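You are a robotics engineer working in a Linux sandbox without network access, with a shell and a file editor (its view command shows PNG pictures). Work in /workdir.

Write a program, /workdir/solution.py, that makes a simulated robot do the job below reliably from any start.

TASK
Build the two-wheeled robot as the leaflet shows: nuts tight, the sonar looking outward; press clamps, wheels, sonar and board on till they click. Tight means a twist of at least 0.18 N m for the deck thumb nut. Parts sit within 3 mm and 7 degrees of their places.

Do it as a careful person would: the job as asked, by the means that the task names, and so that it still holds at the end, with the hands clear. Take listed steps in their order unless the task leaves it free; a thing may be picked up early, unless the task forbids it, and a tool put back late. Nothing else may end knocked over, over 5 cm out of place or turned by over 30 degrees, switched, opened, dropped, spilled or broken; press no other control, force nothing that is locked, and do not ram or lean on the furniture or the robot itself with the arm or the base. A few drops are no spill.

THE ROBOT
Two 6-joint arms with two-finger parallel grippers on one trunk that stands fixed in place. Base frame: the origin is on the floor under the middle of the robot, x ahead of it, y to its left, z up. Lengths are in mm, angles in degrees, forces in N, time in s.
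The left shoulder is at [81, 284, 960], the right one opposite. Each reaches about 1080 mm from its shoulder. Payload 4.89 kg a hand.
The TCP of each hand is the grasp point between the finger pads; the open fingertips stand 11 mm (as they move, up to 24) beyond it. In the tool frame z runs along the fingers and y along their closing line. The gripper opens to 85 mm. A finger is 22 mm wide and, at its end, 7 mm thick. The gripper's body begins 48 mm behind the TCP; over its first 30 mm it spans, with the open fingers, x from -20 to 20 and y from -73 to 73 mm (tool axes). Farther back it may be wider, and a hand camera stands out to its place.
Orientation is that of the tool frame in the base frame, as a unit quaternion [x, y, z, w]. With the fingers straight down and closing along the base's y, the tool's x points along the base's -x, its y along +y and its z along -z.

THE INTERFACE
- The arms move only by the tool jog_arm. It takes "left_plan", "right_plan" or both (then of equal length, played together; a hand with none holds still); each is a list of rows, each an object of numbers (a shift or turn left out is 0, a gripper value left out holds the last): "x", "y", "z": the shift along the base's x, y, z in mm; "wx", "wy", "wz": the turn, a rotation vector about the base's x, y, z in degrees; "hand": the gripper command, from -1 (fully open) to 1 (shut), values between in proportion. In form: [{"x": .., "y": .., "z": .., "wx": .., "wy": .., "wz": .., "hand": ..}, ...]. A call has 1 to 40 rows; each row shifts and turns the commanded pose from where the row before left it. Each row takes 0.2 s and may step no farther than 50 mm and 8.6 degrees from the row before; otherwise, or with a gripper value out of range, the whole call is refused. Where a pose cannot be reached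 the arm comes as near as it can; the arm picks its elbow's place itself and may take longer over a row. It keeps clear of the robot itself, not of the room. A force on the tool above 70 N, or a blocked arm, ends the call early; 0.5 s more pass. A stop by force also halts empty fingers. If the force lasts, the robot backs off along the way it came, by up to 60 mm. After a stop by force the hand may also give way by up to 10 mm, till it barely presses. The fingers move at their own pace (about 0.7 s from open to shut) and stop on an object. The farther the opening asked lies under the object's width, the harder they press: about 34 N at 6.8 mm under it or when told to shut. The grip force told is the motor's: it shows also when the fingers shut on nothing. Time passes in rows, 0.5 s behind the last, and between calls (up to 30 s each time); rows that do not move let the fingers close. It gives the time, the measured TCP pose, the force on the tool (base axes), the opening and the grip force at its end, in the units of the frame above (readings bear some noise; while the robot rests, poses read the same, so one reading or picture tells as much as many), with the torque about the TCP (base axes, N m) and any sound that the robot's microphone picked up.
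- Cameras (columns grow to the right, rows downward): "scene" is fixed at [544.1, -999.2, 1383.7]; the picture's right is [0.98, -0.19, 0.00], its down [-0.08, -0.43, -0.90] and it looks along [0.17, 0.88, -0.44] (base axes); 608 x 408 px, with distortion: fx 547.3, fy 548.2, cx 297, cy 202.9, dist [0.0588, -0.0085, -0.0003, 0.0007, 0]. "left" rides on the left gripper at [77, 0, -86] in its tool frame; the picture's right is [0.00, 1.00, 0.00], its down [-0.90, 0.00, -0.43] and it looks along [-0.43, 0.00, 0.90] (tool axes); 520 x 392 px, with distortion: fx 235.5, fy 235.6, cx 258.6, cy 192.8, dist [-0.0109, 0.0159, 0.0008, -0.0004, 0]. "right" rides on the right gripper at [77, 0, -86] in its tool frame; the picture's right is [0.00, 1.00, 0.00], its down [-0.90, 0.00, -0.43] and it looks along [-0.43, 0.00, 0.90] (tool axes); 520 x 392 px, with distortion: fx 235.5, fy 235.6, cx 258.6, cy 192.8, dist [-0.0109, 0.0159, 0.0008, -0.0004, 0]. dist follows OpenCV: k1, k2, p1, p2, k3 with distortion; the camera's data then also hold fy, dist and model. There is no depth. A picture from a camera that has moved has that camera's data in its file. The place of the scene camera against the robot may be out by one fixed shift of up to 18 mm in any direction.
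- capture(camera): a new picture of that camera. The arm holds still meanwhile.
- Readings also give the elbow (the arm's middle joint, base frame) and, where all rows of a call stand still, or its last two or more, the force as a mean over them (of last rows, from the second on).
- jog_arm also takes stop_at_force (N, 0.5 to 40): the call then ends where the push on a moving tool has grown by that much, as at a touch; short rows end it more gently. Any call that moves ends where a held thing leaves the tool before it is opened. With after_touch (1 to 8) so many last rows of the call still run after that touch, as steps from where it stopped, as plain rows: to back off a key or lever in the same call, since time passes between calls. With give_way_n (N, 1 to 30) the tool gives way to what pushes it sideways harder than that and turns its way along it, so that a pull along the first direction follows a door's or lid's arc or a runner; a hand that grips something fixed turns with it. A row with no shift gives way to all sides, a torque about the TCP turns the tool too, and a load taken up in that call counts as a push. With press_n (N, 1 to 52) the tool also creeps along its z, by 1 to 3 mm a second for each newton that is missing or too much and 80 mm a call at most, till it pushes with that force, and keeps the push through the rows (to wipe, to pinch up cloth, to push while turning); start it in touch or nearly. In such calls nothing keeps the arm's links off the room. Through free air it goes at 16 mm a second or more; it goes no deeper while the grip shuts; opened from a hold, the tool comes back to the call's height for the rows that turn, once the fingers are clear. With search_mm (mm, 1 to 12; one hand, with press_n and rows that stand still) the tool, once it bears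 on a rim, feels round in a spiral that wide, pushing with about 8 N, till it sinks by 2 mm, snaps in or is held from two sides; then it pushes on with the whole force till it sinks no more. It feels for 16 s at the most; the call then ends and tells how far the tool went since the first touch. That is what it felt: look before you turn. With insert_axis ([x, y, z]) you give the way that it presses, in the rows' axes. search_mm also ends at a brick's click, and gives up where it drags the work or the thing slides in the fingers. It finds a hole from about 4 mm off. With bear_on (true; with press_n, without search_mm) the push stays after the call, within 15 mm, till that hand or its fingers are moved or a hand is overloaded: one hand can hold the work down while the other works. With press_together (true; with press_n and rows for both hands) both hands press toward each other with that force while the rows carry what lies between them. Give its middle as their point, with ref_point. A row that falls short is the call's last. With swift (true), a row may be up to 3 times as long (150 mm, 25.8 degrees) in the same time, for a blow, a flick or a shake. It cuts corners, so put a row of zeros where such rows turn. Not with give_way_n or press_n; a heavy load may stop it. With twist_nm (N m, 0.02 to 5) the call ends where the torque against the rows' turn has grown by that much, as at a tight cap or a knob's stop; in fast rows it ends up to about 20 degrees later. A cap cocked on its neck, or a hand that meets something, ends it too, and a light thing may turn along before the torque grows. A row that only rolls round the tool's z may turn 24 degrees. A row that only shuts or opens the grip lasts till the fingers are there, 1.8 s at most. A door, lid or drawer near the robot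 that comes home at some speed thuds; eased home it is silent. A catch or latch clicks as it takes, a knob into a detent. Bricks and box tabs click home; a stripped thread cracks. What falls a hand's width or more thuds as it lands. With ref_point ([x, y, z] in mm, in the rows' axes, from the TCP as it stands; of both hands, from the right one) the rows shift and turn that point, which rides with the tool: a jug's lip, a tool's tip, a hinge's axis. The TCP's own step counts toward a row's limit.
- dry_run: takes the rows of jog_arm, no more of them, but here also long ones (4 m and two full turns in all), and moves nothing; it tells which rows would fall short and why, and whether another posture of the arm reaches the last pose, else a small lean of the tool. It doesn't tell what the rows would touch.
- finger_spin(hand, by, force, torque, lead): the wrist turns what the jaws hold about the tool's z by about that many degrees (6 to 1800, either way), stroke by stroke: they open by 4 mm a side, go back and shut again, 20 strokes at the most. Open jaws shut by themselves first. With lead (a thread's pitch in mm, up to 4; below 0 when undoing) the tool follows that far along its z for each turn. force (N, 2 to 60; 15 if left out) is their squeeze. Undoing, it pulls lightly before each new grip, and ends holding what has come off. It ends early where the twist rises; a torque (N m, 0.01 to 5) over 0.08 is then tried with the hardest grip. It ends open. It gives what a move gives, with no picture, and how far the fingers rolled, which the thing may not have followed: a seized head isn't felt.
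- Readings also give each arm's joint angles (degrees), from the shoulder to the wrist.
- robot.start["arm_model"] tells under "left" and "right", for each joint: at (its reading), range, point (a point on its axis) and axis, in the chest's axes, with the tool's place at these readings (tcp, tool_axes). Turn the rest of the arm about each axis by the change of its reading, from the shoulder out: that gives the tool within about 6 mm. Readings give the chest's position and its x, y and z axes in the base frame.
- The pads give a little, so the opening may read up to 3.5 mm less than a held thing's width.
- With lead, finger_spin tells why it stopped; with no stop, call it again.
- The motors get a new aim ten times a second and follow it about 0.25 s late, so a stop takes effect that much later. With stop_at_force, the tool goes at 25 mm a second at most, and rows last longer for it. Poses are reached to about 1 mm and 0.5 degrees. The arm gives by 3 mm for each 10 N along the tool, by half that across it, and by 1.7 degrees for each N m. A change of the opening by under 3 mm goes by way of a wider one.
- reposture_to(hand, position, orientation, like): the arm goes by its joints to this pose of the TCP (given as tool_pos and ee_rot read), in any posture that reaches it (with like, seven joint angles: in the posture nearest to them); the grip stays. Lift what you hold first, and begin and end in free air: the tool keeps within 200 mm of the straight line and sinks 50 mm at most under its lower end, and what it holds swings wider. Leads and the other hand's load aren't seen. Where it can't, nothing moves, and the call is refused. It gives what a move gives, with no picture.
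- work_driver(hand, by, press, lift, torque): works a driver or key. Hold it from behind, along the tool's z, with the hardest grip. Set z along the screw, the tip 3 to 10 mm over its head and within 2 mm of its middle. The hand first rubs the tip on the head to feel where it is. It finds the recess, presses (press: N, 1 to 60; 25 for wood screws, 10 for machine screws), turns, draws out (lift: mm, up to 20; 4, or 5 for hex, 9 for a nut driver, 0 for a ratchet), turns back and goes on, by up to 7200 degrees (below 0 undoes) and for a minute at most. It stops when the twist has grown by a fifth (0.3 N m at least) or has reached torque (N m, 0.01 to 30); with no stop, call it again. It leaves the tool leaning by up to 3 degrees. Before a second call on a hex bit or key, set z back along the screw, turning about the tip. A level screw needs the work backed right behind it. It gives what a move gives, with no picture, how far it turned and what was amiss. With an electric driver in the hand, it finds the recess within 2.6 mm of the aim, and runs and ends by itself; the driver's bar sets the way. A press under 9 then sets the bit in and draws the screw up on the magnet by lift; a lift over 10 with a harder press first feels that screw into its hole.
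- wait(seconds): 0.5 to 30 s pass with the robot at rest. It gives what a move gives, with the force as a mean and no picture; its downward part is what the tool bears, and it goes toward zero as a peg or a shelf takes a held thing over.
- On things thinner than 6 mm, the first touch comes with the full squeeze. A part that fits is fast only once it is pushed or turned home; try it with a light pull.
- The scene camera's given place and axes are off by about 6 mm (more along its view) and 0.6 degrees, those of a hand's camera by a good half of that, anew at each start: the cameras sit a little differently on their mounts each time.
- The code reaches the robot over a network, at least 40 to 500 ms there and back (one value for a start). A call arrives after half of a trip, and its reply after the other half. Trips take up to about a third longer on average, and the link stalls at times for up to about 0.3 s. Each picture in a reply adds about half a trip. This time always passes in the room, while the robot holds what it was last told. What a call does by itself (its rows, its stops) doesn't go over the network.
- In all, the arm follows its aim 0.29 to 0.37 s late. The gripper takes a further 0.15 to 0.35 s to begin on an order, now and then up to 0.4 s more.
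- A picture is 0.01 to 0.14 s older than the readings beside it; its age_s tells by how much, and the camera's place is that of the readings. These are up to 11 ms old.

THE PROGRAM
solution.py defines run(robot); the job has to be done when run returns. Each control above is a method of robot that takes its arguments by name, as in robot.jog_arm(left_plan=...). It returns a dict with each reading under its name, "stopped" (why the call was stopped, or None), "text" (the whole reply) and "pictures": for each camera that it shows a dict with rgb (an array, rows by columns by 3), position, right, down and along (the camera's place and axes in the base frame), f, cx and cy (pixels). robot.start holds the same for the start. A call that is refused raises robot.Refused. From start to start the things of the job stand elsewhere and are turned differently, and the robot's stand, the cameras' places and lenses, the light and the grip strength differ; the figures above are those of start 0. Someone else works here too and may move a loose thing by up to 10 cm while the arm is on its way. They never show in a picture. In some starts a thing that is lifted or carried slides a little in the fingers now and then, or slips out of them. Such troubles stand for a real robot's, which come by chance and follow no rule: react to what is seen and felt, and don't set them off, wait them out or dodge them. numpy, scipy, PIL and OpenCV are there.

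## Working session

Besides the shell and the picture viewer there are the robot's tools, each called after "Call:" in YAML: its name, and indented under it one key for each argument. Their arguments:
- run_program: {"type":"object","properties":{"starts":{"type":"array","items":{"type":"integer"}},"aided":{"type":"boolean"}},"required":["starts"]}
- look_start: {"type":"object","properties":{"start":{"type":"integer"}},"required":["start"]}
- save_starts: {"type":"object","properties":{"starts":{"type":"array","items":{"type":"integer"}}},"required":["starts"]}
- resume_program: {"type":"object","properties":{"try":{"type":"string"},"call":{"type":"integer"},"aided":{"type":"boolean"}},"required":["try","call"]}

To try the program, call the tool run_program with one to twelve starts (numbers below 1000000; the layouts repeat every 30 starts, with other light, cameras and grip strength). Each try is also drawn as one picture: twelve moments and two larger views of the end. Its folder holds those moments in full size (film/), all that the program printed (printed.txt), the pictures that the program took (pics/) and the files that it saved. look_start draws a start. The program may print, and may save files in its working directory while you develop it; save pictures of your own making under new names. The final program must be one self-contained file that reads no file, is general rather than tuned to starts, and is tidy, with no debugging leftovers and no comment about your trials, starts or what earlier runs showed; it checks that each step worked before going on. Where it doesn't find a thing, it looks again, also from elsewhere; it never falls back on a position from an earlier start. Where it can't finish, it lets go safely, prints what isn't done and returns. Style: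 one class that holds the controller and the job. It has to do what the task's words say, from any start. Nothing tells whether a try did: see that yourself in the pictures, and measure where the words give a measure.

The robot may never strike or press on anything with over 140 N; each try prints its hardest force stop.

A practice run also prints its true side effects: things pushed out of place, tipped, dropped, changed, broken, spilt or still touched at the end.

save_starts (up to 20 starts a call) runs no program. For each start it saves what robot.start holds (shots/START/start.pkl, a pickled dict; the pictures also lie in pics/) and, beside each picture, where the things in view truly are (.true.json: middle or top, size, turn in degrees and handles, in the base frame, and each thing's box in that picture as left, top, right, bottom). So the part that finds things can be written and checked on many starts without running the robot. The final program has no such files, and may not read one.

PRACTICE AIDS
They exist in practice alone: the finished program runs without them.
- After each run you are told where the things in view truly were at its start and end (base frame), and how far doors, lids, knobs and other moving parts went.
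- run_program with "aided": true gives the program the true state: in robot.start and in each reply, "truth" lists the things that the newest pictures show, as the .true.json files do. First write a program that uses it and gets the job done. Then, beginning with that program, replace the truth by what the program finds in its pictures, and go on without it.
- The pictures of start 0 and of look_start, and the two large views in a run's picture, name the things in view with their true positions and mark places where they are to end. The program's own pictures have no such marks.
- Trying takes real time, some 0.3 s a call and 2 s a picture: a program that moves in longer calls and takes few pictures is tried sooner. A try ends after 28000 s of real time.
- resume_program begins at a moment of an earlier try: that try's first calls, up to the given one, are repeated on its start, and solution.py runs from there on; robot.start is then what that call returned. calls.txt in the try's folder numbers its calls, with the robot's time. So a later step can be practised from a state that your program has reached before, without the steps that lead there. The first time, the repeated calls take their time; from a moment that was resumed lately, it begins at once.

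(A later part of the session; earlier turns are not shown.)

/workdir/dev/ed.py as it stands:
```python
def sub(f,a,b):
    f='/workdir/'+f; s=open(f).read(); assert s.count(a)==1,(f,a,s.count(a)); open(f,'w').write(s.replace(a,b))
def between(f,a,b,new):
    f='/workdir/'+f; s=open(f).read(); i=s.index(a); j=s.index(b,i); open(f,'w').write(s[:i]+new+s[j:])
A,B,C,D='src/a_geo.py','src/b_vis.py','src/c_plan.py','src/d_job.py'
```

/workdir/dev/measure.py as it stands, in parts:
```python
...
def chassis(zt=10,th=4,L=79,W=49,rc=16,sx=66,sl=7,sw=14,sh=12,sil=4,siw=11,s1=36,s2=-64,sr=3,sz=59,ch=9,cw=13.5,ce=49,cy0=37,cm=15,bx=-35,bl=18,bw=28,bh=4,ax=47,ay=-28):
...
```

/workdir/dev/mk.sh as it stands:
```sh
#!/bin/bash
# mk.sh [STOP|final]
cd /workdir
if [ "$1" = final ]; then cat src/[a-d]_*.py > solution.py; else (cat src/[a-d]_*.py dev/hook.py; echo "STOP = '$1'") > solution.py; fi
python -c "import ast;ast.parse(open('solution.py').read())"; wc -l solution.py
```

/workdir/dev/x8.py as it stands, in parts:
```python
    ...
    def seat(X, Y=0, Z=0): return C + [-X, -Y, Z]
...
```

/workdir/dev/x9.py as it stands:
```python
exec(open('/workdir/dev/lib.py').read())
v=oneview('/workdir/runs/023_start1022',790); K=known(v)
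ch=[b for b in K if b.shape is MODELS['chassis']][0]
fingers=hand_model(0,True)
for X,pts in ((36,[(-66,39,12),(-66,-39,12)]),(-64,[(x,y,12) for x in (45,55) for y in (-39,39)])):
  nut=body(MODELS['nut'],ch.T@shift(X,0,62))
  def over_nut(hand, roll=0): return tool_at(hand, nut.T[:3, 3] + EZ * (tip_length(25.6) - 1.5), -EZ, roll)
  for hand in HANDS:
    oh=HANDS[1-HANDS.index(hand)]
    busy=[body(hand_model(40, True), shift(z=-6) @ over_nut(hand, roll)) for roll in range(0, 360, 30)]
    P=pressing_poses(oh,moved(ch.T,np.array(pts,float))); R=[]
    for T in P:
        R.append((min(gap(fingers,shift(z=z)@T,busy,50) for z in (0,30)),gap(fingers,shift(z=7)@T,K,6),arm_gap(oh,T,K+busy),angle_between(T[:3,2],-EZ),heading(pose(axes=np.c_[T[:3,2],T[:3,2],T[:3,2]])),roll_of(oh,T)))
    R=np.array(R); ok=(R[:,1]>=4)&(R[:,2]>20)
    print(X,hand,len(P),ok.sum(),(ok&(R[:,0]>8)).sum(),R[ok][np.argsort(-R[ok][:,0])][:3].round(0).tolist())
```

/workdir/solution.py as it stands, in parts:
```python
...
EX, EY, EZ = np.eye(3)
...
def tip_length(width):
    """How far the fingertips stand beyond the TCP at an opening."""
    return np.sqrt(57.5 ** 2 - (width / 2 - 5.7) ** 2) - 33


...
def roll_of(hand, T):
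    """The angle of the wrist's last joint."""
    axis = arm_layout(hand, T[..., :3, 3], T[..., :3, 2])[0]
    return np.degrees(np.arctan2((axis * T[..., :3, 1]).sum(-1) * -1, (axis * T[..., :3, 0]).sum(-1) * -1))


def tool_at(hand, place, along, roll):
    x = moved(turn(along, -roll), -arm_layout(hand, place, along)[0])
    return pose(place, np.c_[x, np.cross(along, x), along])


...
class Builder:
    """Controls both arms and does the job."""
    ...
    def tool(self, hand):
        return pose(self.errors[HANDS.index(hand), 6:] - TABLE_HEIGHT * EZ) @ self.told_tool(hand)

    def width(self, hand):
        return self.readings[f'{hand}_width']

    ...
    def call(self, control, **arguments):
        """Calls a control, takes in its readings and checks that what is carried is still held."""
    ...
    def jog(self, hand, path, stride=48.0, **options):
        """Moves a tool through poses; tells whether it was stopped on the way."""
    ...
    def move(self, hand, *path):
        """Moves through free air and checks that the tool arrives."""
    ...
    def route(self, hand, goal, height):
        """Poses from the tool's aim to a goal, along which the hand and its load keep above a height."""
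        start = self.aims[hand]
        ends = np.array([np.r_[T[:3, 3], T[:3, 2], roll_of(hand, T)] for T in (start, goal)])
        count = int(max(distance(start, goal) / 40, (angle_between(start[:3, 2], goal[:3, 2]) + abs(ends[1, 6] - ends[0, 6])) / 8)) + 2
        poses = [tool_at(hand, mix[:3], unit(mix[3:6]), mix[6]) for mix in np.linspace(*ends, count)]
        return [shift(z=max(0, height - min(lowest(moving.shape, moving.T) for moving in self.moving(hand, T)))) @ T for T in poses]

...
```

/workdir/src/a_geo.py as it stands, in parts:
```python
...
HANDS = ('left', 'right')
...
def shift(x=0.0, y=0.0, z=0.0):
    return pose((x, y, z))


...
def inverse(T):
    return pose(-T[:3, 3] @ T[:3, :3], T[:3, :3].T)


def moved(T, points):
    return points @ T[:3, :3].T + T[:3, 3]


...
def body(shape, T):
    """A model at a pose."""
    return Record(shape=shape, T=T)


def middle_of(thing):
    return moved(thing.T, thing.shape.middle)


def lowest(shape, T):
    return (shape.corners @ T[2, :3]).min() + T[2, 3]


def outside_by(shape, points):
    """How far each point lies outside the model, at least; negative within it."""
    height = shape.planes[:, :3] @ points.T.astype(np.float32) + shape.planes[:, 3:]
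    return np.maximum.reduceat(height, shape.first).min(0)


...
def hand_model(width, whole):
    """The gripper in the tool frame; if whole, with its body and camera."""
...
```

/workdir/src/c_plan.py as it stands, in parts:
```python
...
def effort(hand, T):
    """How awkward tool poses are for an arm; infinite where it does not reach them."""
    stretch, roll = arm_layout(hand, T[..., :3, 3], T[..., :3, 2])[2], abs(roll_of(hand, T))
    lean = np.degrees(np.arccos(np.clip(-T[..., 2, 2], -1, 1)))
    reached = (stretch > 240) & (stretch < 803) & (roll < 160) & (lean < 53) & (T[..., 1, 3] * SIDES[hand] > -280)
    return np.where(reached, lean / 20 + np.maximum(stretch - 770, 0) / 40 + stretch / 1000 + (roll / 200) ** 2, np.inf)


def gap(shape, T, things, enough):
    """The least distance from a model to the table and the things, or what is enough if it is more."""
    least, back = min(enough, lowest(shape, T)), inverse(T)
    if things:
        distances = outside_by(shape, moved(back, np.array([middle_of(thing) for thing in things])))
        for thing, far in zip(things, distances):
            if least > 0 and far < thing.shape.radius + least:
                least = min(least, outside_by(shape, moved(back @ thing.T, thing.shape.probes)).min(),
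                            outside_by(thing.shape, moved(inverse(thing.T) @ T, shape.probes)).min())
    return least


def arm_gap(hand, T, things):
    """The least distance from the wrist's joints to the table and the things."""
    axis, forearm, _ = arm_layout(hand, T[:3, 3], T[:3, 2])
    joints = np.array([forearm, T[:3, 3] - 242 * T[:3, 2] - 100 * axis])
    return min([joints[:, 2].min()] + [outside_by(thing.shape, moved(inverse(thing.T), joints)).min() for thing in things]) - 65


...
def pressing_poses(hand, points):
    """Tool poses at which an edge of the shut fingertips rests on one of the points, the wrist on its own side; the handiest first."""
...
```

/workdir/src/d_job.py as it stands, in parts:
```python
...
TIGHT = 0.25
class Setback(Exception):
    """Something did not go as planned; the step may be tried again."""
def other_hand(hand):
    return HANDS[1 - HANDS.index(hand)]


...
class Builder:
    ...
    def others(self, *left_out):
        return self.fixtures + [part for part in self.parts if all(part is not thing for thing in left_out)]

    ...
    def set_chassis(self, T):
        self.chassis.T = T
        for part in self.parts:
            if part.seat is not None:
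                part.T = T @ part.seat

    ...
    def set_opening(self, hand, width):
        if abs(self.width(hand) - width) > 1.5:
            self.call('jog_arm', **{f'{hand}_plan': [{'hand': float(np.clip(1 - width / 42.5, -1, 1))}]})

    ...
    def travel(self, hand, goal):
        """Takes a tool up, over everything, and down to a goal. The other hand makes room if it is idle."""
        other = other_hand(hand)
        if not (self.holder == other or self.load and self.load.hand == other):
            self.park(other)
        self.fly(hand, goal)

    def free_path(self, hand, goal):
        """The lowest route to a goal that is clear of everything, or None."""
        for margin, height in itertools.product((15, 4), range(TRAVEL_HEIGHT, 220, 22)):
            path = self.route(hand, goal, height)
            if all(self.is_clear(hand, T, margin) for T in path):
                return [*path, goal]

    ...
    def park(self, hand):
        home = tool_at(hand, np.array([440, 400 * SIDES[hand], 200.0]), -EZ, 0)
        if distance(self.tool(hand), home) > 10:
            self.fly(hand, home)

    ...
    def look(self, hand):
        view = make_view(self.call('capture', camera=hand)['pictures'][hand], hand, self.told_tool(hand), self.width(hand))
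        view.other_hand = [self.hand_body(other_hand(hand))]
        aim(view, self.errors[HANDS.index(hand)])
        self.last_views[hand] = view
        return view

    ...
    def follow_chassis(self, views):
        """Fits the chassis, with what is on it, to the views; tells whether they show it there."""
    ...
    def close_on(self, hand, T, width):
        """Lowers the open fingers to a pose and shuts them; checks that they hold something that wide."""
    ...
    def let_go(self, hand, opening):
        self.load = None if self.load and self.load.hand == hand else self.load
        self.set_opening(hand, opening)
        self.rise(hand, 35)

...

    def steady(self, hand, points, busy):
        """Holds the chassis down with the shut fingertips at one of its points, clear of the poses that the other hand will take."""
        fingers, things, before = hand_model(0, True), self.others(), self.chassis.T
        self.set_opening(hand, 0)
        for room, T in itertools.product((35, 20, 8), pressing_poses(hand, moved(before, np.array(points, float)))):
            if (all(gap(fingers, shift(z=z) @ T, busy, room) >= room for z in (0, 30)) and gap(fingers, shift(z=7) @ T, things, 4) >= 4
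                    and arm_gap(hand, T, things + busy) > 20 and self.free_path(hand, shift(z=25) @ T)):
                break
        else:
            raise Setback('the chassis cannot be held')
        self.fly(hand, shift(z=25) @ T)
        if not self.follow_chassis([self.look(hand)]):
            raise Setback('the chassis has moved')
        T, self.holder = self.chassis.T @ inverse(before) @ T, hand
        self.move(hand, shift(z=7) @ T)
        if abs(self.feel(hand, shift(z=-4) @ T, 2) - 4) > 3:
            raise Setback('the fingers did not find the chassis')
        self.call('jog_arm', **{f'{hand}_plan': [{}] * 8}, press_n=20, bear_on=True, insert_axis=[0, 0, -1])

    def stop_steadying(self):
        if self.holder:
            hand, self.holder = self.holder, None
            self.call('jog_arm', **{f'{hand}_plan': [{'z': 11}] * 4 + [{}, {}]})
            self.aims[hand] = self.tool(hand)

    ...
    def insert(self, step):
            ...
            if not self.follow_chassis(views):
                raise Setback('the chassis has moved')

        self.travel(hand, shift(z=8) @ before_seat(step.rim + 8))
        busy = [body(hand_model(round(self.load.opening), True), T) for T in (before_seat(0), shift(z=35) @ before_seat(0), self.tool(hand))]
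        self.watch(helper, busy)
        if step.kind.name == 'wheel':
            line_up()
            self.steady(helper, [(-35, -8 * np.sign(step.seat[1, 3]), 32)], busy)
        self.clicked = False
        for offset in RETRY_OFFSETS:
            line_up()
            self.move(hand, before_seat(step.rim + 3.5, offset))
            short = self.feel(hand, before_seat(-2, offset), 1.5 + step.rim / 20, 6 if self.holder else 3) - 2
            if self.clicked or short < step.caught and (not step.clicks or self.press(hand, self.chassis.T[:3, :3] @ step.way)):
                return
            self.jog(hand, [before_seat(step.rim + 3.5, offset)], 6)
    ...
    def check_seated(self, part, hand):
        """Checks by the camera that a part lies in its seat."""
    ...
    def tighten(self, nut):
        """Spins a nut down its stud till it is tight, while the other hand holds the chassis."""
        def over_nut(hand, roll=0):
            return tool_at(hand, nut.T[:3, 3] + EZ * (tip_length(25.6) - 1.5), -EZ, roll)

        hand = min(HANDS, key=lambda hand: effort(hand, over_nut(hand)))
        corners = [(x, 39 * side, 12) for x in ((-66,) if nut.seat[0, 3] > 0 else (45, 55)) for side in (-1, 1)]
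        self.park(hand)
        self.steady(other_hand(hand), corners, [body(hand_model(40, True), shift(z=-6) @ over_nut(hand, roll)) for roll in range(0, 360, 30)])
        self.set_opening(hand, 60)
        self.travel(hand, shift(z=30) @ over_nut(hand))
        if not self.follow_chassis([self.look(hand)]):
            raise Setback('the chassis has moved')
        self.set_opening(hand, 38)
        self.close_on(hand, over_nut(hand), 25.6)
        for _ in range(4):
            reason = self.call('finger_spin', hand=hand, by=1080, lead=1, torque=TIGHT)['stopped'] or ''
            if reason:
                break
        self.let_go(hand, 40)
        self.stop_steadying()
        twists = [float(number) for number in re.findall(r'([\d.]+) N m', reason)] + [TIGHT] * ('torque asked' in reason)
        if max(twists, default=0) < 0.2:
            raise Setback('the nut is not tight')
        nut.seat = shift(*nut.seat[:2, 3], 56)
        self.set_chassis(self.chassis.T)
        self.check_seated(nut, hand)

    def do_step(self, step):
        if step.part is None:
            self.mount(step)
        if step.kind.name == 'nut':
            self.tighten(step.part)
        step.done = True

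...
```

```bash
cd /workdir && cat > /tmp/e.py <<'EOF'
exec(open('/workdir/dev/ed.py').read())
between(C,"def gap(shape","def arm_gap",'''def apart(shape, T, things, enough):
    """The least distance from a model to the things, or what is enough if it is more."""
    least, back = enough, inverse(T)
    if things:
        distances = outside_by(shape, moved(back, np.array([middle_of(thing) for thing in things])))
        for thing, far in zip(things, distances):
            if least > 0 and far < thing.shape.radius + least:
                least = min(least, outside_by(shape, moved(back @ thing.T, thing.shape.probes)).min(),
                            outside_by(thing.shape, moved(inverse(thing.T) @ T, shape.probes)).min())
    return least


def gap(shape, T, things, enough):
    """The same, with the table as one of the things."""
    return apart(shape, T, things, min(enough, lowest(shape, T)))


''')
between(D,"    def steady(self, hand, points, busy):","        else:\n            raise Setback('the chassis cannot be held')",'''    def steady(self, hand, base, points, busy):
        """Holds the chassis down with the shut fingertips, at one of its points on a base part,
        clear of the poses that the other hand will take."""
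        fingers, things, before = hand_model(0, True), self.others(), self.chassis.T
        self.set_opening(hand, 0)
        stances = [T for T in pressing_poses(hand, moved(before, np.array(points, float))) if arm_gap(hand, T, things + busy) > 20
                   and gap(fingers, T, self.others(base), 3) >= 3 and gap(fingers, shift(z=7) @ T, things, 4) >= 4]
        for room, T in itertools.product((30, 18, 8), stances):
            if all(apart(fingers, shift(z=z) @ T, busy, room) >= room for z in (0, 30)) and self.free_path(hand, shift(z=25) @ T):
                break
''')
sub(D,"self.steady(helper, [(-35,","self.steady(helper, self.steps[0].part, [(-35,")
sub(D,"self.steady(other_hand(hand), corners,","self.steady(other_hand(hand), self.chassis, corners,")
sub(D,"[(x, 39 * side, 12) for x in ((-66,) if nut.seat[0, 3] > 0 else (45, 55)) for side in (-1, 1)]","[(x, 39 * side, 12) for x in ((-66, -60) if nut.seat[0, 3] > 0 else (45, 55)) for side in (-1, 1)]")
EOF
python /tmp/e.py; sed -i 's/min(gap(fingers,shift(z=z)@T,busy,50) for z in (0,30)),gap(fingers,shift(z=7)@T,K,6)/min(apart(fingers,shift(z=z)@T,busy,80) for z in (0,30)),min(gap(fingers,shift(z=7)@T,K,6),1+gap(fingers,T,[b for b in K if b is not ch],6))/; s/\[(-66,39,12),(-66,-39,12)\]/[(x,y,12) for x in (-66,-60) for y in (-39,39)]/' dev/x9.py; OMP_NUM_THREADS=1 python dev/x9.py
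```

```text
36 left 486 4 1 [[9.0, 5.0, 44.0, 50.0, 90.0, -10.0], [-4.0, 5.0, 25.0, 40.0, 90.0, -12.0], [-8.0, 5.0, 45.0, 50.0, 90.0, -100.0]]
36 right 481 8 1 [[9.0, 5.0, 43.0, 50.0, -90.0, 5.0], [7.0, 4.0, 29.0, 40.0, -120.0, -29.0], [7.0, 4.0, 29.0, 40.0, -120.0, 151.0]]
-64 left 512 28 16 [[43.0, 6.0, 46.0, 50.0, 30.0, 3.0], [33.0, 5.0, 45.0, 50.0, 30.0, 93.0], [30.0, 5.0, 45.0, 50.0, 30.0, -87.0]]
-64 right 504 33 20 [[43.0, 6.0, 50.0, 50.0, -30.0, -6.0], [30.0, 4.0, 47.0, 50.0, -30.0, -96.0], [28.0, 4.0, 47.0, 50.0, -30.0, 84.0]]
```

```bash
cd /workdir && cat src/[a-d]_*.py > solution.py && cat >> solution.py <<'EOF'

def run(robot):
    b=Builder(robot)
    c=np.array([654.0, 305.0, 7.0]); h='left'
    T=tool_at(h,c+EZ*(tip_length(25.6)-1.0),-EZ,0)
    b.set_opening(h,40); b.jog(h,b.route(h,shift(z=40)@T,0)); b.move(h,T)
    for by in (45,100,150,250,720):
        t=b.readings['t']; r0=roll_of(h,b.tool(h)); r=b.call('finger_spin',hand=h,by=by,lead=0.01,torque=.25); print(by,round(b.readings['t']-t,1),round(r0),round(roll_of(h,b.tool(h))),b.width(h),r['stopped'],r.get('fingers rolled'),r.get('left joints allow a turn about the tool\'s z of'))
EOF
```

```text
(no output)
```

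Call:
run_program:
  starts: [1029]
  aided: true

```text
start 1029: the program ran to its end; ended at 128 s after 8 calls; force stops 0; side effects: none; picture: runs/026_start1029/film.png
truly, at the start (base frame, mm): robot chassis middle [812.0, -72.0, 770.0], turned 158.0 degrees; drive motor middle [675.0, 98.0, 754.0], turned -93.0 degrees; deck pillar middle [652.0, -140.0, 756.0], turned -2.0 degrees; drive motor middle [675.0, -258.0, 754.0], turned -89.0 degrees; deck pillar middle [579.0, -64.0, 756.0], turned 100.0 degrees; battery pack middle [932.0, 155.0, 750.0], turned -171.0 degrees; top deck middle [754.0, 281.0, 754.0], turned -176.0 degrees; motor clamp middle [718.0, 179.0, 758.0], turned -174.0 degrees; motor clamp middle [679.0, -189.0, 756.0], turned 3.0 degrees; drive wheel middle [675.0, 215.0, 770.0], turned 71.0 degrees; drive wheel middle [675.0, -375.0, 770.0], turned 69.0 degrees; deck thumb nut middle [654.0, 305.0, 747.0], turned -57.0 degrees; deck thumb nut middle [776.0, -345.0, 751.0], turned 61.0 degrees; control board middle [817.0, -504.0, 749.0], turned 58.0 degrees; sonar head middle [848.0, -294.0, 751.0], turned -65.0 degrees; first robot tray middle [740.0, 145.0, 747.0], turned -90.0 degrees
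truly, at the end (base frame, mm): robot chassis middle [812.0, -72.0, 770.0], turned 158.0 degrees; drive motor middle [675.0, 98.0, 754.0], turned -93.0 degrees; deck pillar middle [652.0, -140.0, 756.0], turned -2.0 degrees; drive motor middle [675.0, -258.0, 754.0], turned -89.0 degrees; deck pillar middle [579.0, -64.0, 756.0], turned 100.0 degrees; battery pack middle [932.0, 155.0, 750.0], turned -171.0 degrees; top deck middle [754.0, 281.0, 754.0], turned -176.0 degrees; motor clamp middle [718.0, 179.0, 758.0], turned -174.0 degrees; motor clamp middle [679.0, -189.0, 756.0], turned 3.0 degrees; drive wheel middle [675.0, 215.0, 770.0], turned 71.0 degrees; drive wheel middle [675.0, -375.0, 770.0], turned 69.0 degrees; deck thumb nut middle [656.0, 305.0, 747.0], turned 119.0 degrees; deck thumb nut middle [776.0, -345.0, 751.0], turned 61.0 degrees; sonar head middle [848.0, -294.0, 751.0], turned -65.0 degrees; first robot tray middle [740.0, 145.0, 747.0], turned -90.0 degrees; second robot tray middle [740.0, -305.0, 747.0], turned -90.0 degrees
45 6.6 0 -45 39.4 None 45.0 None
100 8.2 -45 -145 39.8 None 100.0 None
150 25.3 -145 -115 38.8 None 150.0 None
250 27.9 -115 -5 39.4 None 250.0 None
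720 54.9 -5 -5 38.6 None 720.0 None
```

```bash
cd /workdir && sed -i 's/for roll in range(0, 360, 30)\]/for roll in range(-125, 126, 25)]/' dev/x9.py; OMP_NUM_THREADS=1 python dev/x9.py; cat dev/lay.py | head -30; cat > /tmp/e.py <<'EOF'
exec(open('/workdir/dev/ed.py').read())
between(D,"    def tighten(self, nut):","    def do_step(",'''    def tighten(self, nut):
        """Spins a nut down its stud till it is tight, while the other hand holds the chassis."""
        def over_nut(hand, roll=0):
            return tool_at(hand, nut.T[:3, 3] + EZ * (tip_length(25.6) - 1.5), -EZ, roll)

        hand = min(HANDS, key=lambda hand: effort(hand, over_nut(hand)))
        corners = [(x, 39 * side, 12) for x in ((-66, -60) if nut.seat[0, 3] > 0 else (45, 55)) for side in (-1, 1)]
        strokes = [body(hand_model(40, True), shift(z=-6) @ over_nut(hand, roll)) for roll in range(-125, 126, 25)]
        self.park(hand)
        self.steady(other_hand(hand), self.chassis, corners, strokes)
        self.set_opening(hand, 60)
        self.travel(hand, shift(z=30) @ over_nut(hand))
        if not self.follow_chassis([self.look(hand)]):
            raise Setback('the chassis has moved')
        self.set_opening(hand, 38)
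        self.close_on(hand, over_nut(hand), 25.6)
        for _ in range(4):
            reason = self.call('finger_spin', hand=hand, by=1200, lead=1, torque=TIGHT)['stopped'] or ''
            if reason:
                break
            self.move(hand, tool_at(hand, self.tool(hand)[:3, 3], -EZ, 0))
        self.let_go(hand, 40)
        self.stop_steadying()
        twists = [float(number) for number in re.findall(r'([\\d.]+) N m', reason)] + [TIGHT] * ('torque asked' in reason)
        if max(twists, default=0) < 0.2:
            raise Setback('the nut is not tight')
        nut.seat = shift(*nut.seat[:2, 3], 56)
        self.set_chassis(self.chassis.T)
        self.check_seated(nut, hand)

''')
EOF
python /tmp/e.py; dev/mk.sh
```

```text
36 left 486 4 3 [[16.0, 5.0, 69.0, 50.0, 90.0, -100.0], [14.0, 4.0, 66.0, 50.0, 90.0, -100.0], [11.0, 5.0, 69.0, 50.0, 90.0, -10.0]]
36 right 481 8 7 [[23.0, 5.0, 56.0, 50.0, -90.0, -85.0], [22.0, 4.0, 38.0, 40.0, -120.0, 151.0], [21.0, 5.0, 59.0, 50.0, -90.0, -85.0]]
-64 left 512 28 17 [[43.0, 6.0, 46.0, 50.0, 30.0, 3.0], [29.0, 5.0, 45.0, 50.0, 30.0, 93.0], [26.0, 6.0, 80.0, 40.0, 30.0, 3.0]]
-64 right 504 33 19 [[43.0, 6.0, 50.0, 50.0, -30.0, -6.0], [32.0, 4.0, 47.0, 50.0, -30.0, -96.0], [29.0, 4.0, 47.0, 50.0, -30.0, 84.0]]
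import json,glob,collections
D=collections.defaultdict(list)
for s in range(30):
    th={}
    for f in glob.glob(f'shots/{s}/pics/*.true.json'):
        d=json.load(open(f))
        for t in (d if isinstance(d,list) else d.get('things',d)): th[(t['name'],tuple(t['centre']))]=t
    for t in th.values(): D[t['name']].append((s,*[int(c) for c in t['centre'][:2]],int(t['centre'][2]-740),int(t['yaw']),int(t['tilt'])))
for k,v in D.items():
    print(k,len(v)); print(' '.join('%d:%d,%d,%d/%d/%d'%x for x in v))
1473 solution.py
```

Call:
run_program:
  starts: [1030,1031,1032,1033,1034,1035,1036,1037]
  aided: true

```text
start 1030: the program ran to its end; ended at 1068 s after 443 calls; force stops 0; side effects: none; picture: runs/027_start1030/film.png
truly, at the start (base frame, mm): robot chassis middle [879.0, 18.0, 770.0], turned 90.0 degrees; drive motor middle [775.0, 198.0, 754.0], turned -91.0 degrees; deck pillar middle [828.0, 443.0, 756.0], turned -33.0 degrees; drive motor middle [786.0, -155.0, 754.0], turned -88.0 degrees; deck pillar middle [688.0, -259.0, 756.0], turned 44.0 degrees; battery pack middle [785.0, 382.0, 750.0], turned -13.0 degrees; top deck middle [929.0, 303.0, 758.0], turned -15.0 degrees; motor clamp middle [703.0, 128.0, 754.0], turned 10.0 degrees; motor clamp middle [885.0, -337.0, 754.0], turned -122.0 degrees; drive wheel middle [775.0, 315.0, 770.0], turned 70.0 degrees; drive wheel middle [785.0, -271.0, 770.0], turned 69.0 degrees; deck thumb nut middle [692.0, 360.0, 747.0], turned 106.0 degrees; deck thumb nut middle [734.0, -46.0, 747.0], turned 76.0 degrees; control board middle [712.0, 52.0, 749.0], turned 153.0 degrees; sonar head middle [827.0, -398.0, 747.0], turned 37.0 degrees; second robot tray middle [851.0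, -202.0, 747.0], turned -91.0 degrees
truly, at the end (base frame, mm): robot chassis middle [845.0, 35.0, 770.0], turned -90.0 degrees; drive motor middle [845.0, 68.0, 766.0], turned 10.0 degrees; deck pillar middle [828.0, 443.0, 756.0], turned -33.0 degrees; drive motor middle [844.0, 3.0, 766.0], turned 90.0 degrees; deck pillar middle [688.0, -259.0, 756.0], turned 44.0 degrees; battery pack middle [880.0, 35.0, 762.0], turned -91.0 degrees; top deck middle [929.0, 303.0, 758.0], turned -15.0 degrees; motor clamp middle [845.0, 61.0, 767.0], turned -91.0 degrees; motor clamp middle [845.0, 9.0, 767.0], turned -91.0 degrees; drive wheel middle [844.0, -23.0, 766.0], turned 179.0 degrees; drive wheel middle [785.0, -271.0, 770.0], turned 69.0 degrees; deck thumb nut middle [692.0, 360.0, 747.0], turned 106.0 degrees; deck thumb nut middle [734.0, -46.0, 747.0], turned 76.0 degrees; control board middle [712.0, 52.0, 749.0], turned 153.0 degrees; sonar head middle [827.0, -398.0, 747.0], turned 37.0 degrees
Setback: the chassis cannot be held.
Setback: the chassis cannot be held.
Setback: the wheel slipped out of the fingers.
Setback: no wheel was found.
Setback: no wheel was found.
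Setback: no wheel was found.
Setback: no wheel was found.
Setback: no wheel was found.
Setback: no wheel was found.
Not done: wheel, sonar, pillar, pillar, deck, nut, nut, board

start 1031: the program ran to its end; ended at 2114 s after 726 calls; force stops 0; side effects: none; picture: runs/027_start1031/film.png
truly, at the start (base frame, mm): robot chassis middle [831.0, 32.0, 770.0], turned -6.0 degrees; drive motor middle [663.0, 197.0, 754.0], turned -90.0 degrees; deck pillar middle [670.0, 261.0, 760.0], turned 64.0 degrees; drive motor middle [693.0, -140.0, 754.0], turned -83.0 degrees; deck pillar middle [625.0, -193.0, 756.0], turned 14.0 degrees; battery pack middle [752.0, 166.0, 754.0], turned -104.0 degrees; top deck middle [777.0, 339.0, 756.0], turned -56.0 degrees; motor clamp middle [605.0, 429.0, 754.0], turned 32.0 degrees; motor clamp middle [782.0, -354.0, 754.0], turned 143.0 degrees; drive wheel middle [662.0, 313.0, 770.0], turned 72.0 degrees; drive wheel middle [695.0, -256.0, 770.0], turned 69.0 degrees; deck thumb nut middle [944.0, 303.0, 747.0], turned -26.0 degrees; deck thumb nut middle [651.0, -117.0, 751.0], turned 91.0 degrees; control board middle [799.0, -259.0, 753.0], turned 154.0 degrees; sonar head middle [695.0, -5.0, 747.0], turned 115.0 degrees; first robot tray middle [727.0, 244.0, 747.0], turned -89.0 degrees
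truly, at the end (base frame, mm): robot chassis middle [652.0, 11.0, 770.0], turned -121.0 degrees; deck pillar middle [706.0, -21.0, 768.0], turned 39.0 degrees; drive motor middle [635.0, -16.0, 766.0], turned 58.0 degrees; deck pillar middle [621.0, 29.0, 768.0], turned -17.0 degrees; battery pack middle [681.0, -7.0, 762.0], turned -121.0 degrees; top deck middle [663.0, 4.0, 790.0], turned -121.0 degrees; motor clamp middle [665.0, 34.0, 767.0], turned -122.0 degrees; motor clamp middle [638.0, -11.0, 767.0], turned -122.0 degrees; drive wheel middle [682.0, 61.0, 766.0], turned 126.0 degrees; drive wheel middle [621.0, -38.0, 766.0], turned 143.0 degrees; deck thumb nut middle [706.0, -22.0, 796.0], turned -84.0 degrees; deck thumb nut middle [621.0, 30.0, 796.0], turned 69.0 degrees; control board middle [663.0, 4.0, 800.0], turned 60.0 degrees; sonar head middle [590.0, 49.0, 770.0], turned -121.0 degrees; first robot tray middle [727.0, 244.0, 747.0], turned -89.0 degrees; second robot tray middle [759.0, -185.0, 747.0], turned -89.0 degrees
Setback: the wheel slipped out of the fingers.
Setback: the left arm was stopped: stopped in row 3 (left hand): the held thing left the tool; the commanded pose is now the measured one.
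Setback: the pillar could not be picked up.
Setback: the nut slipped out of the fingers.
Setback: the right arm was stopped: stopped in row 1 (right hand): the held thing left the tool; the commanded pose is now the measured one.
Setback: the nut is not tight.
Setback: the nut is not tight.

start 1032: the program ran to its end; ended at 1051 s after 553 calls; force stops 0; side effects: none; picture: runs/027_start1032/film.png
truly, at the start (base frame, mm): robot chassis middle [842.0, 20.0, 770.0], turned -64.0 degrees; drive motor middle [725.0, 198.0, 754.0], turned -90.0 degrees; deck pillar middle [653.0, 312.0, 756.0], turned -132.0 degrees; drive motor middle [725.0, -159.0, 754.0], turned -87.0 degrees; deck pillar middle [734.0, -398.0, 756.0], turned 116.0 degrees; battery pack middle [634.0, 235.0, 750.0], turned 22.0 degrees; top deck middle [905.0, 298.0, 757.0], turned 72.0 degrees; motor clamp middle [671.0, 86.0, 754.0], turned 168.0 degrees; motor clamp middle [684.0, -3.0, 754.0], turned 13.0 degrees; drive wheel middle [725.0, 315.0, 770.0], turned 70.0 degrees; drive wheel middle [725.0, -275.0, 770.0], turned 69.0 degrees; deck thumb nut middle [707.0, 403.0, 747.0], turned -56.0 degrees; deck thumb nut middle [968.0, -272.0, 747.0], turned 172.0 degrees; control board middle [826.0, -324.0, 752.0], turned 84.0 degrees; sonar head middle [640.0, -202.0, 747.0], turned -141.0 degrees; first robot tray middle [790.0, 245.0, 747.0], turned -90.0 degrees
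truly, at the end (base frame, mm): robot chassis middle [842.0, 20.0, 770.0], turned -64.0 degrees; drive motor middle [725.0, 198.0, 754.0], turned -90.0 degrees; drive motor middle [725.0, -159.0, 754.0], turned -87.0 degrees; deck pillar middle [734.0, -398.0, 756.0], turned 116.0 degrees; battery pack middle [634.0, 235.0, 750.0], turned 22.0 degrees; top deck middle [905.0, 298.0, 757.0], turned 72.0 degrees; motor clamp middle [671.0, 86.0, 754.0], turned 168.0 degrees; motor clamp middle [684.0, -3.0, 754.0], turned 13.0 degrees; drive wheel middle [725.0, 315.0, 770.0], turned 70.0 degrees; drive wheel middle [725.0, -275.0, 770.0], turned 69.0 degrees; deck thumb nut middle [968.0, -272.0, 747.0], turned 172.0 degrees; control board middle [826.0, -324.0, 752.0], turned 84.0 degrees; sonar head middle [640.0, -202.0, 747.0], turned -141.0 degrees; first robot tray middle [790.0, 245.0, 747.0], turned -90.0 degrees; second robot tray middle [790.0, -205.0, 747.0], turned -90.0 degrees
Setback: the chassis is not to be seen.
Setback: the chassis is not to be seen.
Setback: the chassis is not to be seen.
Setback: the chassis is not to be seen.
Setback: the chassis is not to be seen.
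Setback: the chassis is not to be seen.
Not done: battery, motor, motor, clamp, clamp, wheel, wheel, sonar, pillar, pillar, deck, nut, nut, board

start 1033: the program ran to its end; ended at 1959 s after 664 calls; force stops 0; side effects: none; picture: runs/027_start1033/film.png
truly, at the start (base frame, mm): robot chassis middle [812.0, -133.0, 770.0], turned -93.0 degrees; drive motor middle [725.0, 48.0, 754.0], turned -91.0 degrees; deck pillar middle [686.0, -44.0, 756.0], turned -32.0 degrees; drive motor middle [725.0, -308.0, 754.0], turned -88.0 degrees; deck pillar middle [765.0, -454.0, 760.0], turned -179.0 degrees; battery pack middle [876.0, 131.0, 754.0], turned 7.0 degrees; top deck middle [634.0, 190.0, 751.0], turned -13.0 degrees; motor clamp middle [779.0, 1.0, 758.0], turned 83.0 degrees; motor clamp middle [683.0, -310.0, 758.0], turned -16.0 degrees; drive wheel middle [725.0, 165.0, 770.0], turned 70.0 degrees; drive wheel middle [725.0, -425.0, 770.0], turned 69.0 degrees; deck thumb nut middle [775.0, -50.0, 747.0], turned 85.0 degrees; deck thumb nut middle [632.0, -206.0, 747.0], turned 62.0 degrees; control board middle [907.0, -441.0, 753.0], turned -169.0 degrees; sonar head middle [887.0, -226.0, 747.0], turned 179.0 degrees; second robot tray middle [790.0, -355.0, 747.0], turned -90.0 degrees
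truly, at the end (base frame, mm): robot chassis middle [676.0, -129.0, 770.0], turned -93.0 degrees; drive motor middle [678.0, -98.0, 766.0], turned 86.0 degrees; deck pillar middle [640.0, -127.0, 768.0], turned -63.0 degrees; drive motor middle [674.0, -162.0, 766.0], turned 86.0 degrees; deck pillar middle [740.0, -133.0, 768.0], turned -160.0 degrees; battery pack middle [711.0, -132.0, 762.0], turned 87.0 degrees; top deck middle [690.0, -130.0, 790.0], turned -93.0 degrees; motor clamp middle [677.0, -103.0, 767.0], turned 87.0 degrees; motor clamp middle [674.0, -155.0, 767.0], turned 86.0 degrees; drive wheel middle [679.0, -72.0, 766.0], turned 16.0 degrees; drive wheel middle [672.0, -187.0, 766.0], turned 176.0 degrees; deck thumb nut middle [740.0, -133.0, 796.0], turned 46.0 degrees; deck thumb nut middle [640.0, -127.0, 796.0], turned 20.0 degrees; control board middle [690.0, -130.0, 800.0], turned -93.0 degrees; sonar head middle [604.0, -125.0, 770.0], turned -94.0 degrees; second robot tray middle [790.0, -355.0, 747.0], turned -90.0 degrees
Setback: the chassis cannot be held.
Setback: the chassis cannot be held.
Setback: the chassis cannot be held.
Setback: the wheel slipped out of the fingers.

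start 1034: the program ran to its end; ended at 1486 s after 642 calls; force stops 0; side effects: none; picture: runs/027_start1034/film.png
truly, at the start (base frame, mm): robot chassis middle [838.0, 58.0, 770.0], turned -89.0 degrees; drive motor middle [725.0, 198.0, 754.0], turned -92.0 degrees; deck pillar middle [634.0, -85.0, 756.0], turned 13.0 degrees; drive motor middle [725.0, -158.0, 754.0], turned -88.0 degrees; deck pillar middle [724.0, -25.0, 756.0], turned 104.0 degrees; battery pack middle [630.0, 222.0, 750.0], turned 68.0 degrees; top deck middle [815.0, 277.0, 755.0], turned 21.0 degrees; motor clamp middle [636.0, 160.0, 754.0], turned -159.0 degrees; motor clamp middle [677.0, -53.0, 754.0], turned 27.0 degrees; drive wheel middle [725.0, 315.0, 770.0], turned 71.0 degrees; drive wheel middle [725.0, -275.0, 770.0], turned 69.0 degrees; deck thumb nut middle [632.0, 8.0, 747.0], turned -176.0 degrees; deck thumb nut middle [827.0, -111.0, 751.0], turned 111.0 degrees; control board middle [836.0, -399.0, 749.0], turned 139.0 degrees; sonar head middle [737.0, -88.0, 749.0], turned 177.0 degrees; first robot tray middle [790.0, 245.0, 747.0], turned -90.0 degrees
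truly, at the end (base frame, mm): robot chassis middle [768.0, 37.0, 770.0], turned -94.0 degrees; drive motor middle [770.0, 69.0, 766.0], turned 84.0 degrees; deck pillar middle [634.0, -85.0, 756.0], turned 13.0 degrees; drive motor middle [765.0, 5.0, 766.0], turned 87.0 degrees; deck pillar middle [629.0, 59.0, 756.0], turned 107.0 degrees; battery pack middle [803.0, 34.0, 762.0], turned 87.0 degrees; top deck middle [815.0, 277.0, 755.0], turned 21.0 degrees; motor clamp middle [770.0, 63.0, 767.0], turned 85.0 degrees; motor clamp middle [766.0, 11.0, 767.0], turned 85.0 degrees; drive wheel middle [772.0, 94.0, 766.0], turned 174.0 degrees; drive wheel middle [764.0, -21.0, 766.0], turned -5.0 degrees; deck thumb nut middle [632.0, 8.0, 747.0], turned -176.0 degrees; deck thumb nut middle [827.0, -112.0, 751.0], turned 111.0 degrees; control board middle [836.0, -399.0, 749.0], turned 139.0 degrees; sonar head middle [737.0, -88.0, 749.0], turned 177.0 degrees; first robot tray middle [790.0, 245.0, 747.0], turned -90.0 degrees
Setback: the wheel does not go in.
Setback: the wheel does not go in.
Setback: the sonar cannot be gripped.
Setback: the sonar cannot be gripped.
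Setback: the sonar cannot be gripped.
Setback: the sonar cannot be gripped.
Setback: the sonar cannot be gripped.
Setback: the sonar cannot be gripped.
Not done: sonar, pillar, pillar, deck, nut, nut, board

start 1035: the program ran to its end; ended at 1088 s after 554 calls; force stops 0; side effects: none; picture: runs/027_start1035/film.png
truly, at the start (base frame, mm): robot chassis middle [806.0, -108.0, 770.0], turned 79.0 degrees; drive motor middle [725.0, 98.0, 754.0], turned -95.0 degrees; deck pillar middle [922.0, -141.0, 756.0], turned -49.0 degrees; drive motor middle [744.0, -262.0, 754.0], turned -87.0 degrees; deck pillar middle [715.0, -316.0, 760.0], turned -170.0 degrees; battery pack middle [651.0, -14.0, 750.0], turned -6.0 degrees; top deck middle [647.0, 123.0, 754.0], turned 19.0 degrees; motor clamp middle [761.0, 315.0, 754.0], turned 5.0 degrees; motor clamp middle [648.0, -66.0, 754.0], turned -54.0 degrees; drive wheel middle [725.0, 215.0, 770.0], turned 71.0 degrees; drive wheel middle [743.0, -379.0, 770.0], turned 68.0 degrees; deck thumb nut middle [762.0, 22.0, 747.0], turned -90.0 degrees; deck thumb nut middle [799.0, -227.0, 751.0], turned 165.0 degrees; control board middle [638.0, -138.0, 749.0], turned 135.0 degrees; sonar head middle [635.0, -235.0, 747.0], turned -69.0 degrees; second robot tray middle [809.0, -309.0, 747.0], turned -90.0 degrees
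truly, at the end (base frame, mm): robot chassis middle [806.0, -108.0, 770.0], turned 79.0 degrees; drive motor middle [725.0, 98.0, 754.0], turned -95.0 degrees; deck pillar middle [922.0, -141.0, 756.0], turned -49.0 degrees; drive motor middle [744.0, -262.0, 754.0], turned -87.0 degrees; deck pillar middle [715.0, -316.0, 760.0], turned -170.0 degrees; battery pack middle [651.0, -14.0, 750.0], turned -6.0 degrees; top deck middle [647.0, 123.0, 754.0], turned 19.0 degrees; motor clamp middle [761.0, 315.0, 754.0], turned 5.0 degrees; motor clamp middle [648.0, -66.0, 754.0], turned -54.0 degrees; drive wheel middle [725.0, 215.0, 770.0], turned 71.0 degrees; drive wheel middle [743.0, -379.0, 770.0], turned 68.0 degrees; deck thumb nut middle [762.0, 22.0, 747.0], turned -90.0 degrees; deck thumb nut middle [799.0, -227.0, 751.0], turned 165.0 degrees; control board middle [638.0, -138.0, 749.0], turned 135.0 degrees; sonar head middle [635.0, -235.0, 747.0], turned -69.0 degrees; second robot tray middle [809.0, -309.0, 747.0], turned -90.0 degrees
Setback: the chassis is not to be seen.
Setback: the chassis is not to be seen.
Setback: the chassis is not to be seen.
Setback: the chassis is not to be seen.
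Setback: the chassis is not to be seen.
Setback: the chassis is not to be seen.
Not done: battery, motor, motor, clamp, clamp, wheel, wheel, sonar, pillar, pillar, deck, nut, nut, board

start 1036: the program ran to its end; ended at 1341 s after 556 calls; force stops 0; side effects: none; picture: runs/027_start1036/film.png
truly, at the start (base frame, mm): robot chassis middle [768.0, 65.0, 770.0], turned -130.0 degrees; drive motor middle [687.0, 250.0, 754.0], turned -92.0 degrees; deck pillar middle [833.0, 300.0, 760.0], turned -129.0 degrees; drive motor middle [675.0, -108.0, 754.0], turned -87.0 degrees; deck pillar middle [697.0, -172.0, 760.0], turned 27.0 degrees; battery pack middle [630.0, 76.0, 750.0], turned 80.0 degrees; top deck middle [873.0, 394.0, 757.0], turned 60.0 degrees; motor clamp middle [591.0, 313.0, 754.0], turned -160.0 degrees; motor clamp middle [866.0, -195.0, 756.0], turned -83.0 degrees; drive wheel middle [685.0, 367.0, 770.0], turned 72.0 degrees; drive wheel middle [675.0, -225.0, 770.0], turned 69.0 degrees; deck thumb nut middle [645.0, 318.0, 751.0], turned -122.0 degrees; deck thumb nut middle [580.0, -202.0, 747.0], turned -100.0 degrees; control board middle [584.0, 1.0, 749.0], turned 92.0 degrees; sonar head middle [755.0, -64.0, 751.0], turned 179.0 degrees; first robot tray middle [752.0, 298.0, 747.0], turned -89.0 degrees
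truly, at the end (base frame, mm): robot chassis middle [758.0, 70.0, 770.0], turned -93.0 degrees; drive motor middle [759.0, 102.0, 766.0], turned 49.0 degrees; drive motor middle [756.0, 38.0, 766.0], turned 87.0 degrees; battery pack middle [793.0, 68.0, 762.0], turned 87.0 degrees; top deck middle [772.0, 70.0, 790.0], turned 87.0 degrees; motor clamp middle [759.0, 95.0, 768.0], turned 88.0 degrees; motor clamp middle [757.0, 44.0, 767.0], turned 87.0 degrees; drive wheel middle [761.0, 128.0, 766.0], turned 39.0 degrees; drive wheel middle [755.0, 12.0, 766.0], turned 138.0 degrees; deck thumb nut middle [722.0, 72.0, 796.0], turned -92.0 degrees; control board middle [584.0, 1.0, 749.0], turned 92.0 degrees; sonar head middle [686.0, 73.0, 770.0], turned -95.0 degrees; robot leaflet middle [995.0, 67.0, 873.0], turned -90.0 degrees; second robot tray middle [740.0, -155.0, 747.0], turned -90.0 degrees; first robot tray middle [752.0, 298.0, 747.0], turned -89.0 degrees; gearbox base middle [830.0, -20.0, 456.0], turned -90.0 degrees
Setback: the left arm was stopped: stopped in row 3 (left hand): the held thing left the tool; the commanded pose is now the measured one.
Setback: the fingers did not close on the part.
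Setback: the nut does not lie in its seat.
)
           ~~~~~~~~~~~~~~~^^^^^^^^^^^^^^^^^^^
  File "solution.py", line 1376, in persist
    return action(*arguments)
  File "solution.py", line 1463, in wrapped
    try: return action(*a)
                ~~~~~~^^^^
  File "solution.py", line 1360, in do_step
    self.tighten(step.part)
    ~~~~~~~~~~~~^^^^^^^^^^^
  File "solution.py", line 1332, in tighten
    corners = [(x, 39 * side, 12) for x in ((-66, -60) if nut.seat[0, 3] > 0 else (45, 55)) for side in (-1, 1)]
                                                          ~~~~~~~~^^^^^^
TypeError: 'NoneType' object is not subscriptable

start 1037: the program ran to its end; ended at 1200 s after 645 calls; force stops 0; side effects: none; picture: runs/027_start1037/film.png
truly, at the start (base frame, mm): robot chassis middle [720.0, -130.0, 770.0], turned -90.0 degrees; drive motor middle [637.0, 59.0, 754.0], turned -86.0 degrees; deck pillar middle [669.0, 73.0, 760.0], turned -156.0 degrees; drive motor middle [617.0, -323.0, 754.0], turned -72.0 degrees; deck pillar middle [561.0, -178.0, 756.0], turned -118.0 degrees; battery pack middle [581.0, -124.0, 750.0], turned 15.0 degrees; top deck middle [795.0, 190.0, 758.0], turned -91.0 degrees; motor clamp middle [818.0, -40.0, 754.0], turned 79.0 degrees; motor clamp middle [771.0, -196.0, 751.0], turned -147.0 degrees; drive wheel middle [628.0, 175.0, 770.0], turned 75.0 degrees; drive wheel middle [641.0, -437.0, 770.0], turned 80.0 degrees; deck thumb nut middle [552.0, 95.0, 747.0], turned -18.0 degrees; deck thumb nut middle [611.0, -403.0, 751.0], turned -165.0 degrees; control board middle [618.0, -475.0, 753.0], turned 103.0 degrees; sonar head middle [738.0, -350.0, 751.0], turned -155.0 degrees;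 second robot tray middle [690.0, -355.0, 747.0], turned -78.0 degrees
truly, at the end (base frame, mm): robot chassis middle [720.0, -130.0, 770.0], turned -90.0 degrees; drive motor middle [637.0, 59.0, 754.0], turned -86.0 degrees; deck pillar middle [669.0, 73.0, 760.0], turned -156.0 degrees; drive motor middle [617.0, -323.0, 754.0], turned -72.0 degrees; deck pillar middle [561.0, -178.0, 756.0], turned -118.0 degrees; battery pack middle [581.0, -124.0, 750.0], turned 15.0 degrees; top deck middle [795.0, 190.0, 758.0], turned -91.0 degrees; motor clamp middle [818.0, -40.0, 754.0], turned 79.0 degrees; motor clamp middle [771.0, -196.0, 751.0], turned -147.0 degrees; drive wheel middle [628.0, 175.0, 770.0], turned 75.0 degrees; drive wheel middle [641.0, -437.0, 770.0], turned 80.0 degrees; deck thumb nut middle [552.0, 95.0, 747.0], turned -18.0 degrees; deck thumb nut middle [611.0, -403.0, 751.0], turned -165.0 degrees; control board middle [618.0, -475.0, 753.0], turned 103.0 degrees; sonar head middle [738.0, -350.0, 751.0], turned -155.0 degrees; second robot tray middle [690.0, -355.0, 747.0], turned -78.0 degrees
Setback: the chassis is not to be seen.
Setback: the chassis is not to be seen.
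Setback: the chassis is not to be seen.
Setback: the chassis is not to be seen.
Setback: the chassis is not to be seen.
Setback: the chassis is not to be seen.
Not done: battery, motor, motor, clamp, clamp, wheel, wheel, sonar, pillar, pillar, deck, nut, nut, board
```

```bash
cd /workdir; python dev/sum.py 027_ | cut -c1-1500; for s in 2 5 7; do head -8 runs/027_start103$s/trace.txt | cut -c1-150; done
```

```text
027_start1030 | prep#141 Pl:cha10>10g0.9 put 2 | batt#165 Pl 1 | moto#186 Pr10>10g0.9 h1/0 0 | moto#213 Pl 1 | clam#239 Prg0.9 SNAP 0 | clam#265 Plg0.9 h1/1 SNAP 1 | whee#288 Pl !!chassis cannot be held#309 put 2 | whee#322 Pl !!chassis cannot be held#345 put 1 | whee#359 Pl [stopped in row 13 (left hand): the held thing left the tool;] !!wheel slipped out of finge#372 | whee#379 s.89 Pr40>50g0.9 h3/2 0 st SNAP -0 | whee#419 !!no wheel was found#419 (…) |end t1068 calls 443 pics 121 real 1206 cpu 214
027_start1031 | prep#84 Pr:son put 2 Pl:cha put 2 | batt#123 Plg1.8 0 | moto#145 Pr 1 | moto#168 Pl 1 | clam#192 Prg0.9 h2/0 SNAP 0 | clam#215 Plg0.9 SNAP 0 | whee#237 Pr [stopped in row 10 (right hand): the held thing left the tool] !!wheel slipped out of finge#250 | whee#259 s.85 Pr [stopped in row 3 (left hand): the held thing left the tool; ] !!left arm was stopped: stopped #286 put 2 | whee#299 Pr 0 st SNAP -1 | whee#334 Pl 1 st SNAP -1 | sona#369 Pl40>50g0.9 6 SNAP prT | pill#402 Pr 0 | pill#426 Pl Pl Pl Pl Pl Pl Pl !!pillar could not be picked up#470 | pill#474 Pl -0 | deck#496 Pl6>0 h3/0 0 | nut#519 Pr !!nut slipped out of fingers#532 [stopped in row 1 (right hand): the held thing left the tool;] | nut#540 Pr 0 2 st [the grip shut on nothing 286.0] !!nut is not tight#586 s.27 | nut#597 2 st [the twist at the wrist rose to the torque asked for 1.0] | nut#617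 Pl -0 2 st [the grip shut on nothing 510.0] !!nut is not tight#667 s.24 | nut#677 2 st [the twist at the wrist rose to the torque asked for 52.0] | boar#695 Pr 6 h1/1 SNAP 2 |end t2114 calls 726 pics 198 real 2946 cpu 244
027_start1032 !!chassis is not to be seen#95 s- s- !!chassis is not to be seen#184 s- s- !!chassis is not to be seen#276 s- s- !!chassis is not to be seen#364 s- s- !!chassis is not to be seen#454 s- s- !!chassis is not to be seen#552 |end t1051 calls 553 pics 168 real 1130 cpu 226
027_start1033 | prep#56 Pr:nut s.72 Pr:nut put 1 Pr:pil put 2 Pr:cha put 2 | batt#121 Plg1.8 1 | moto#145 Pr h1/0 6 -0 | moto#176 Pr 1 | clam#200 Prg0.9 SNAP 0 | clam#225 Prg0.9 h1/1 SNAP -0 | whee#249 Pr !!chassis cannot be held#270 put 2 | whee#281 Pr !!chassis cannot be held#301 put 2 | whee#312 Pr !!chassis cannot be held#330 put 2 | whee#340 Pr [stopped in row 7 (right hand): the held thing left the tool;] !!wheel slipped out of finge#354 | whee#361 s.66 Pr40>50g0.9 0 st SNAP -1 | whee#398 Pl 1 st SNAP -1 | sona#430 Pr40>50 h2/1 5 SNAP prT | pill#465 Pr -0 | pill#488 Pr h1/1 0 | deck#515 Pr12>0 0 | nut#537 Pr h5/8 2 h4/7 -0 -0 st [the twist at the wrist rose to the torque asked for 77.0] | nut#589 Pr 0 1 st [the twist at the wrist rose to the torque asked for 77.0] | boar#638 Pr6>0 h2/1 SNAP 2 |end t1959 calls 664 pics 171 real 2590 cpu 195
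027_start1034 | prep#70 Pl:pil put 2 Pl:cha put 2 | batt#118 Pl 0 | moto#141 Pr 1 | moto#165 Pl 6 0 | clam#199 Prg0.9 SNAP 0 | clam#223 Plg0.9 SNAP 0 | whee#248 Pr h1/0 0 st 9 10 12 9 10 10 13 10 10 10 12 10 10 10 !!wheel does not go in#354 put 4 | whee#370 Pr 0 st 9 10 10 10 10 10 10 10 10 10 12 10 10 10 !!wheel does not go in#473 put 5 | whee#486 s.91 Pr46>40g0.9 h1/4 1 st SNAP -0 | whee#526 Pl 1 st SNAP -0 | sona#563 !!sonar cannot be gripped#570 (…) |end t1485 calls 642 pics 175 real 1622 cpu 240
027_start1035 !!chassis is not to be seen#95 s- s- !!chassis is not to be seen#184 s- s- !!chassis is not to be seen#274 s- s- !!chassis is not to be seen#366 s- s- !!chassis is not to be seen#458 s- s- !!chassis is not to be seen#552 |end t1088 calls 554 pics 168 real 1136 cpu 216
027_start1036 | prep#70 Pr:cha put 1 | batt#92 Pl 1 | moto#117 Pr 1 | moto#145 Pl 1 | clam#173 Pr9>0g0.9 h2/2 11 SNAP 0 | clam#202 Plg0.9 SNAP -0 | whee#224 Pr POP [stopped in row 3 (left hand): the held thing left the tool; ] !!left arm was stopped: stopped #244 put 2 | whee#259 Pr 0 st SNAP -1 | whee#296 Pl 2 st SNAP -0 | sona#330 Prg0.9 !!fingers did not close on p#344 | sona#351 s.85 Pr put 2 Pl50>40 h1/4 8 6 SNAP prT | pill#416 Pr 0 | pill#441 Pl 0 | deck#464 Pl 0 | nut#492 Pr h1/1 -0 2 st [the twist at the wrist rose to the torque asked for 78.0] !!nut does not lie in its seat#552 | nut#556 | stepstep) | do_s"solution.py", TypeError: 'NoneType' object is not subscriptable |end t1341 calls 556 pics 136 real 1672 cpu 195
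027_start1037 !!chassis is not to be seen#102 s- s- !!chassis is not to be seen#213 s- s- !!chassis is not to be seen#321 s- s- !!chassis is not to be seen#429 s- s- !!chassis is not to be seen#542 s- s- !!chassis is not to be seen#644 |end t1200 calls 645 pics 168 real 1166 cpu 215
t0 #0 survey 
  search chassis 16 None 23s
  search chassis 12 None 15s
  #95 SETBACK the chassis is not to be seen
t174 #95 survey 
  search chassis 16 None 16s
  search chassis 12 None 13s
  #184 SETBACK the chassis is not to be seen
t0 #0 survey 
  search chassis 16 None 19s
  search chassis 12 None 15s
  #95 SETBACK the chassis is not to be seen
t179 #95 survey 
  search chassis 16 None 15s
  search chassis 12 None 13s
  #184 SETBACK the chassis is not to be seen
t0 #0 survey 
  search chassis 16 None 23s
  search chassis 12 None 16s
  #102 SETBACK the chassis is not to be seen
t190 #102 survey 
  search chassis 16 None 12s
  search chassis 12 None 12s
  #213 SETBACK the chassis is not to be seen
```

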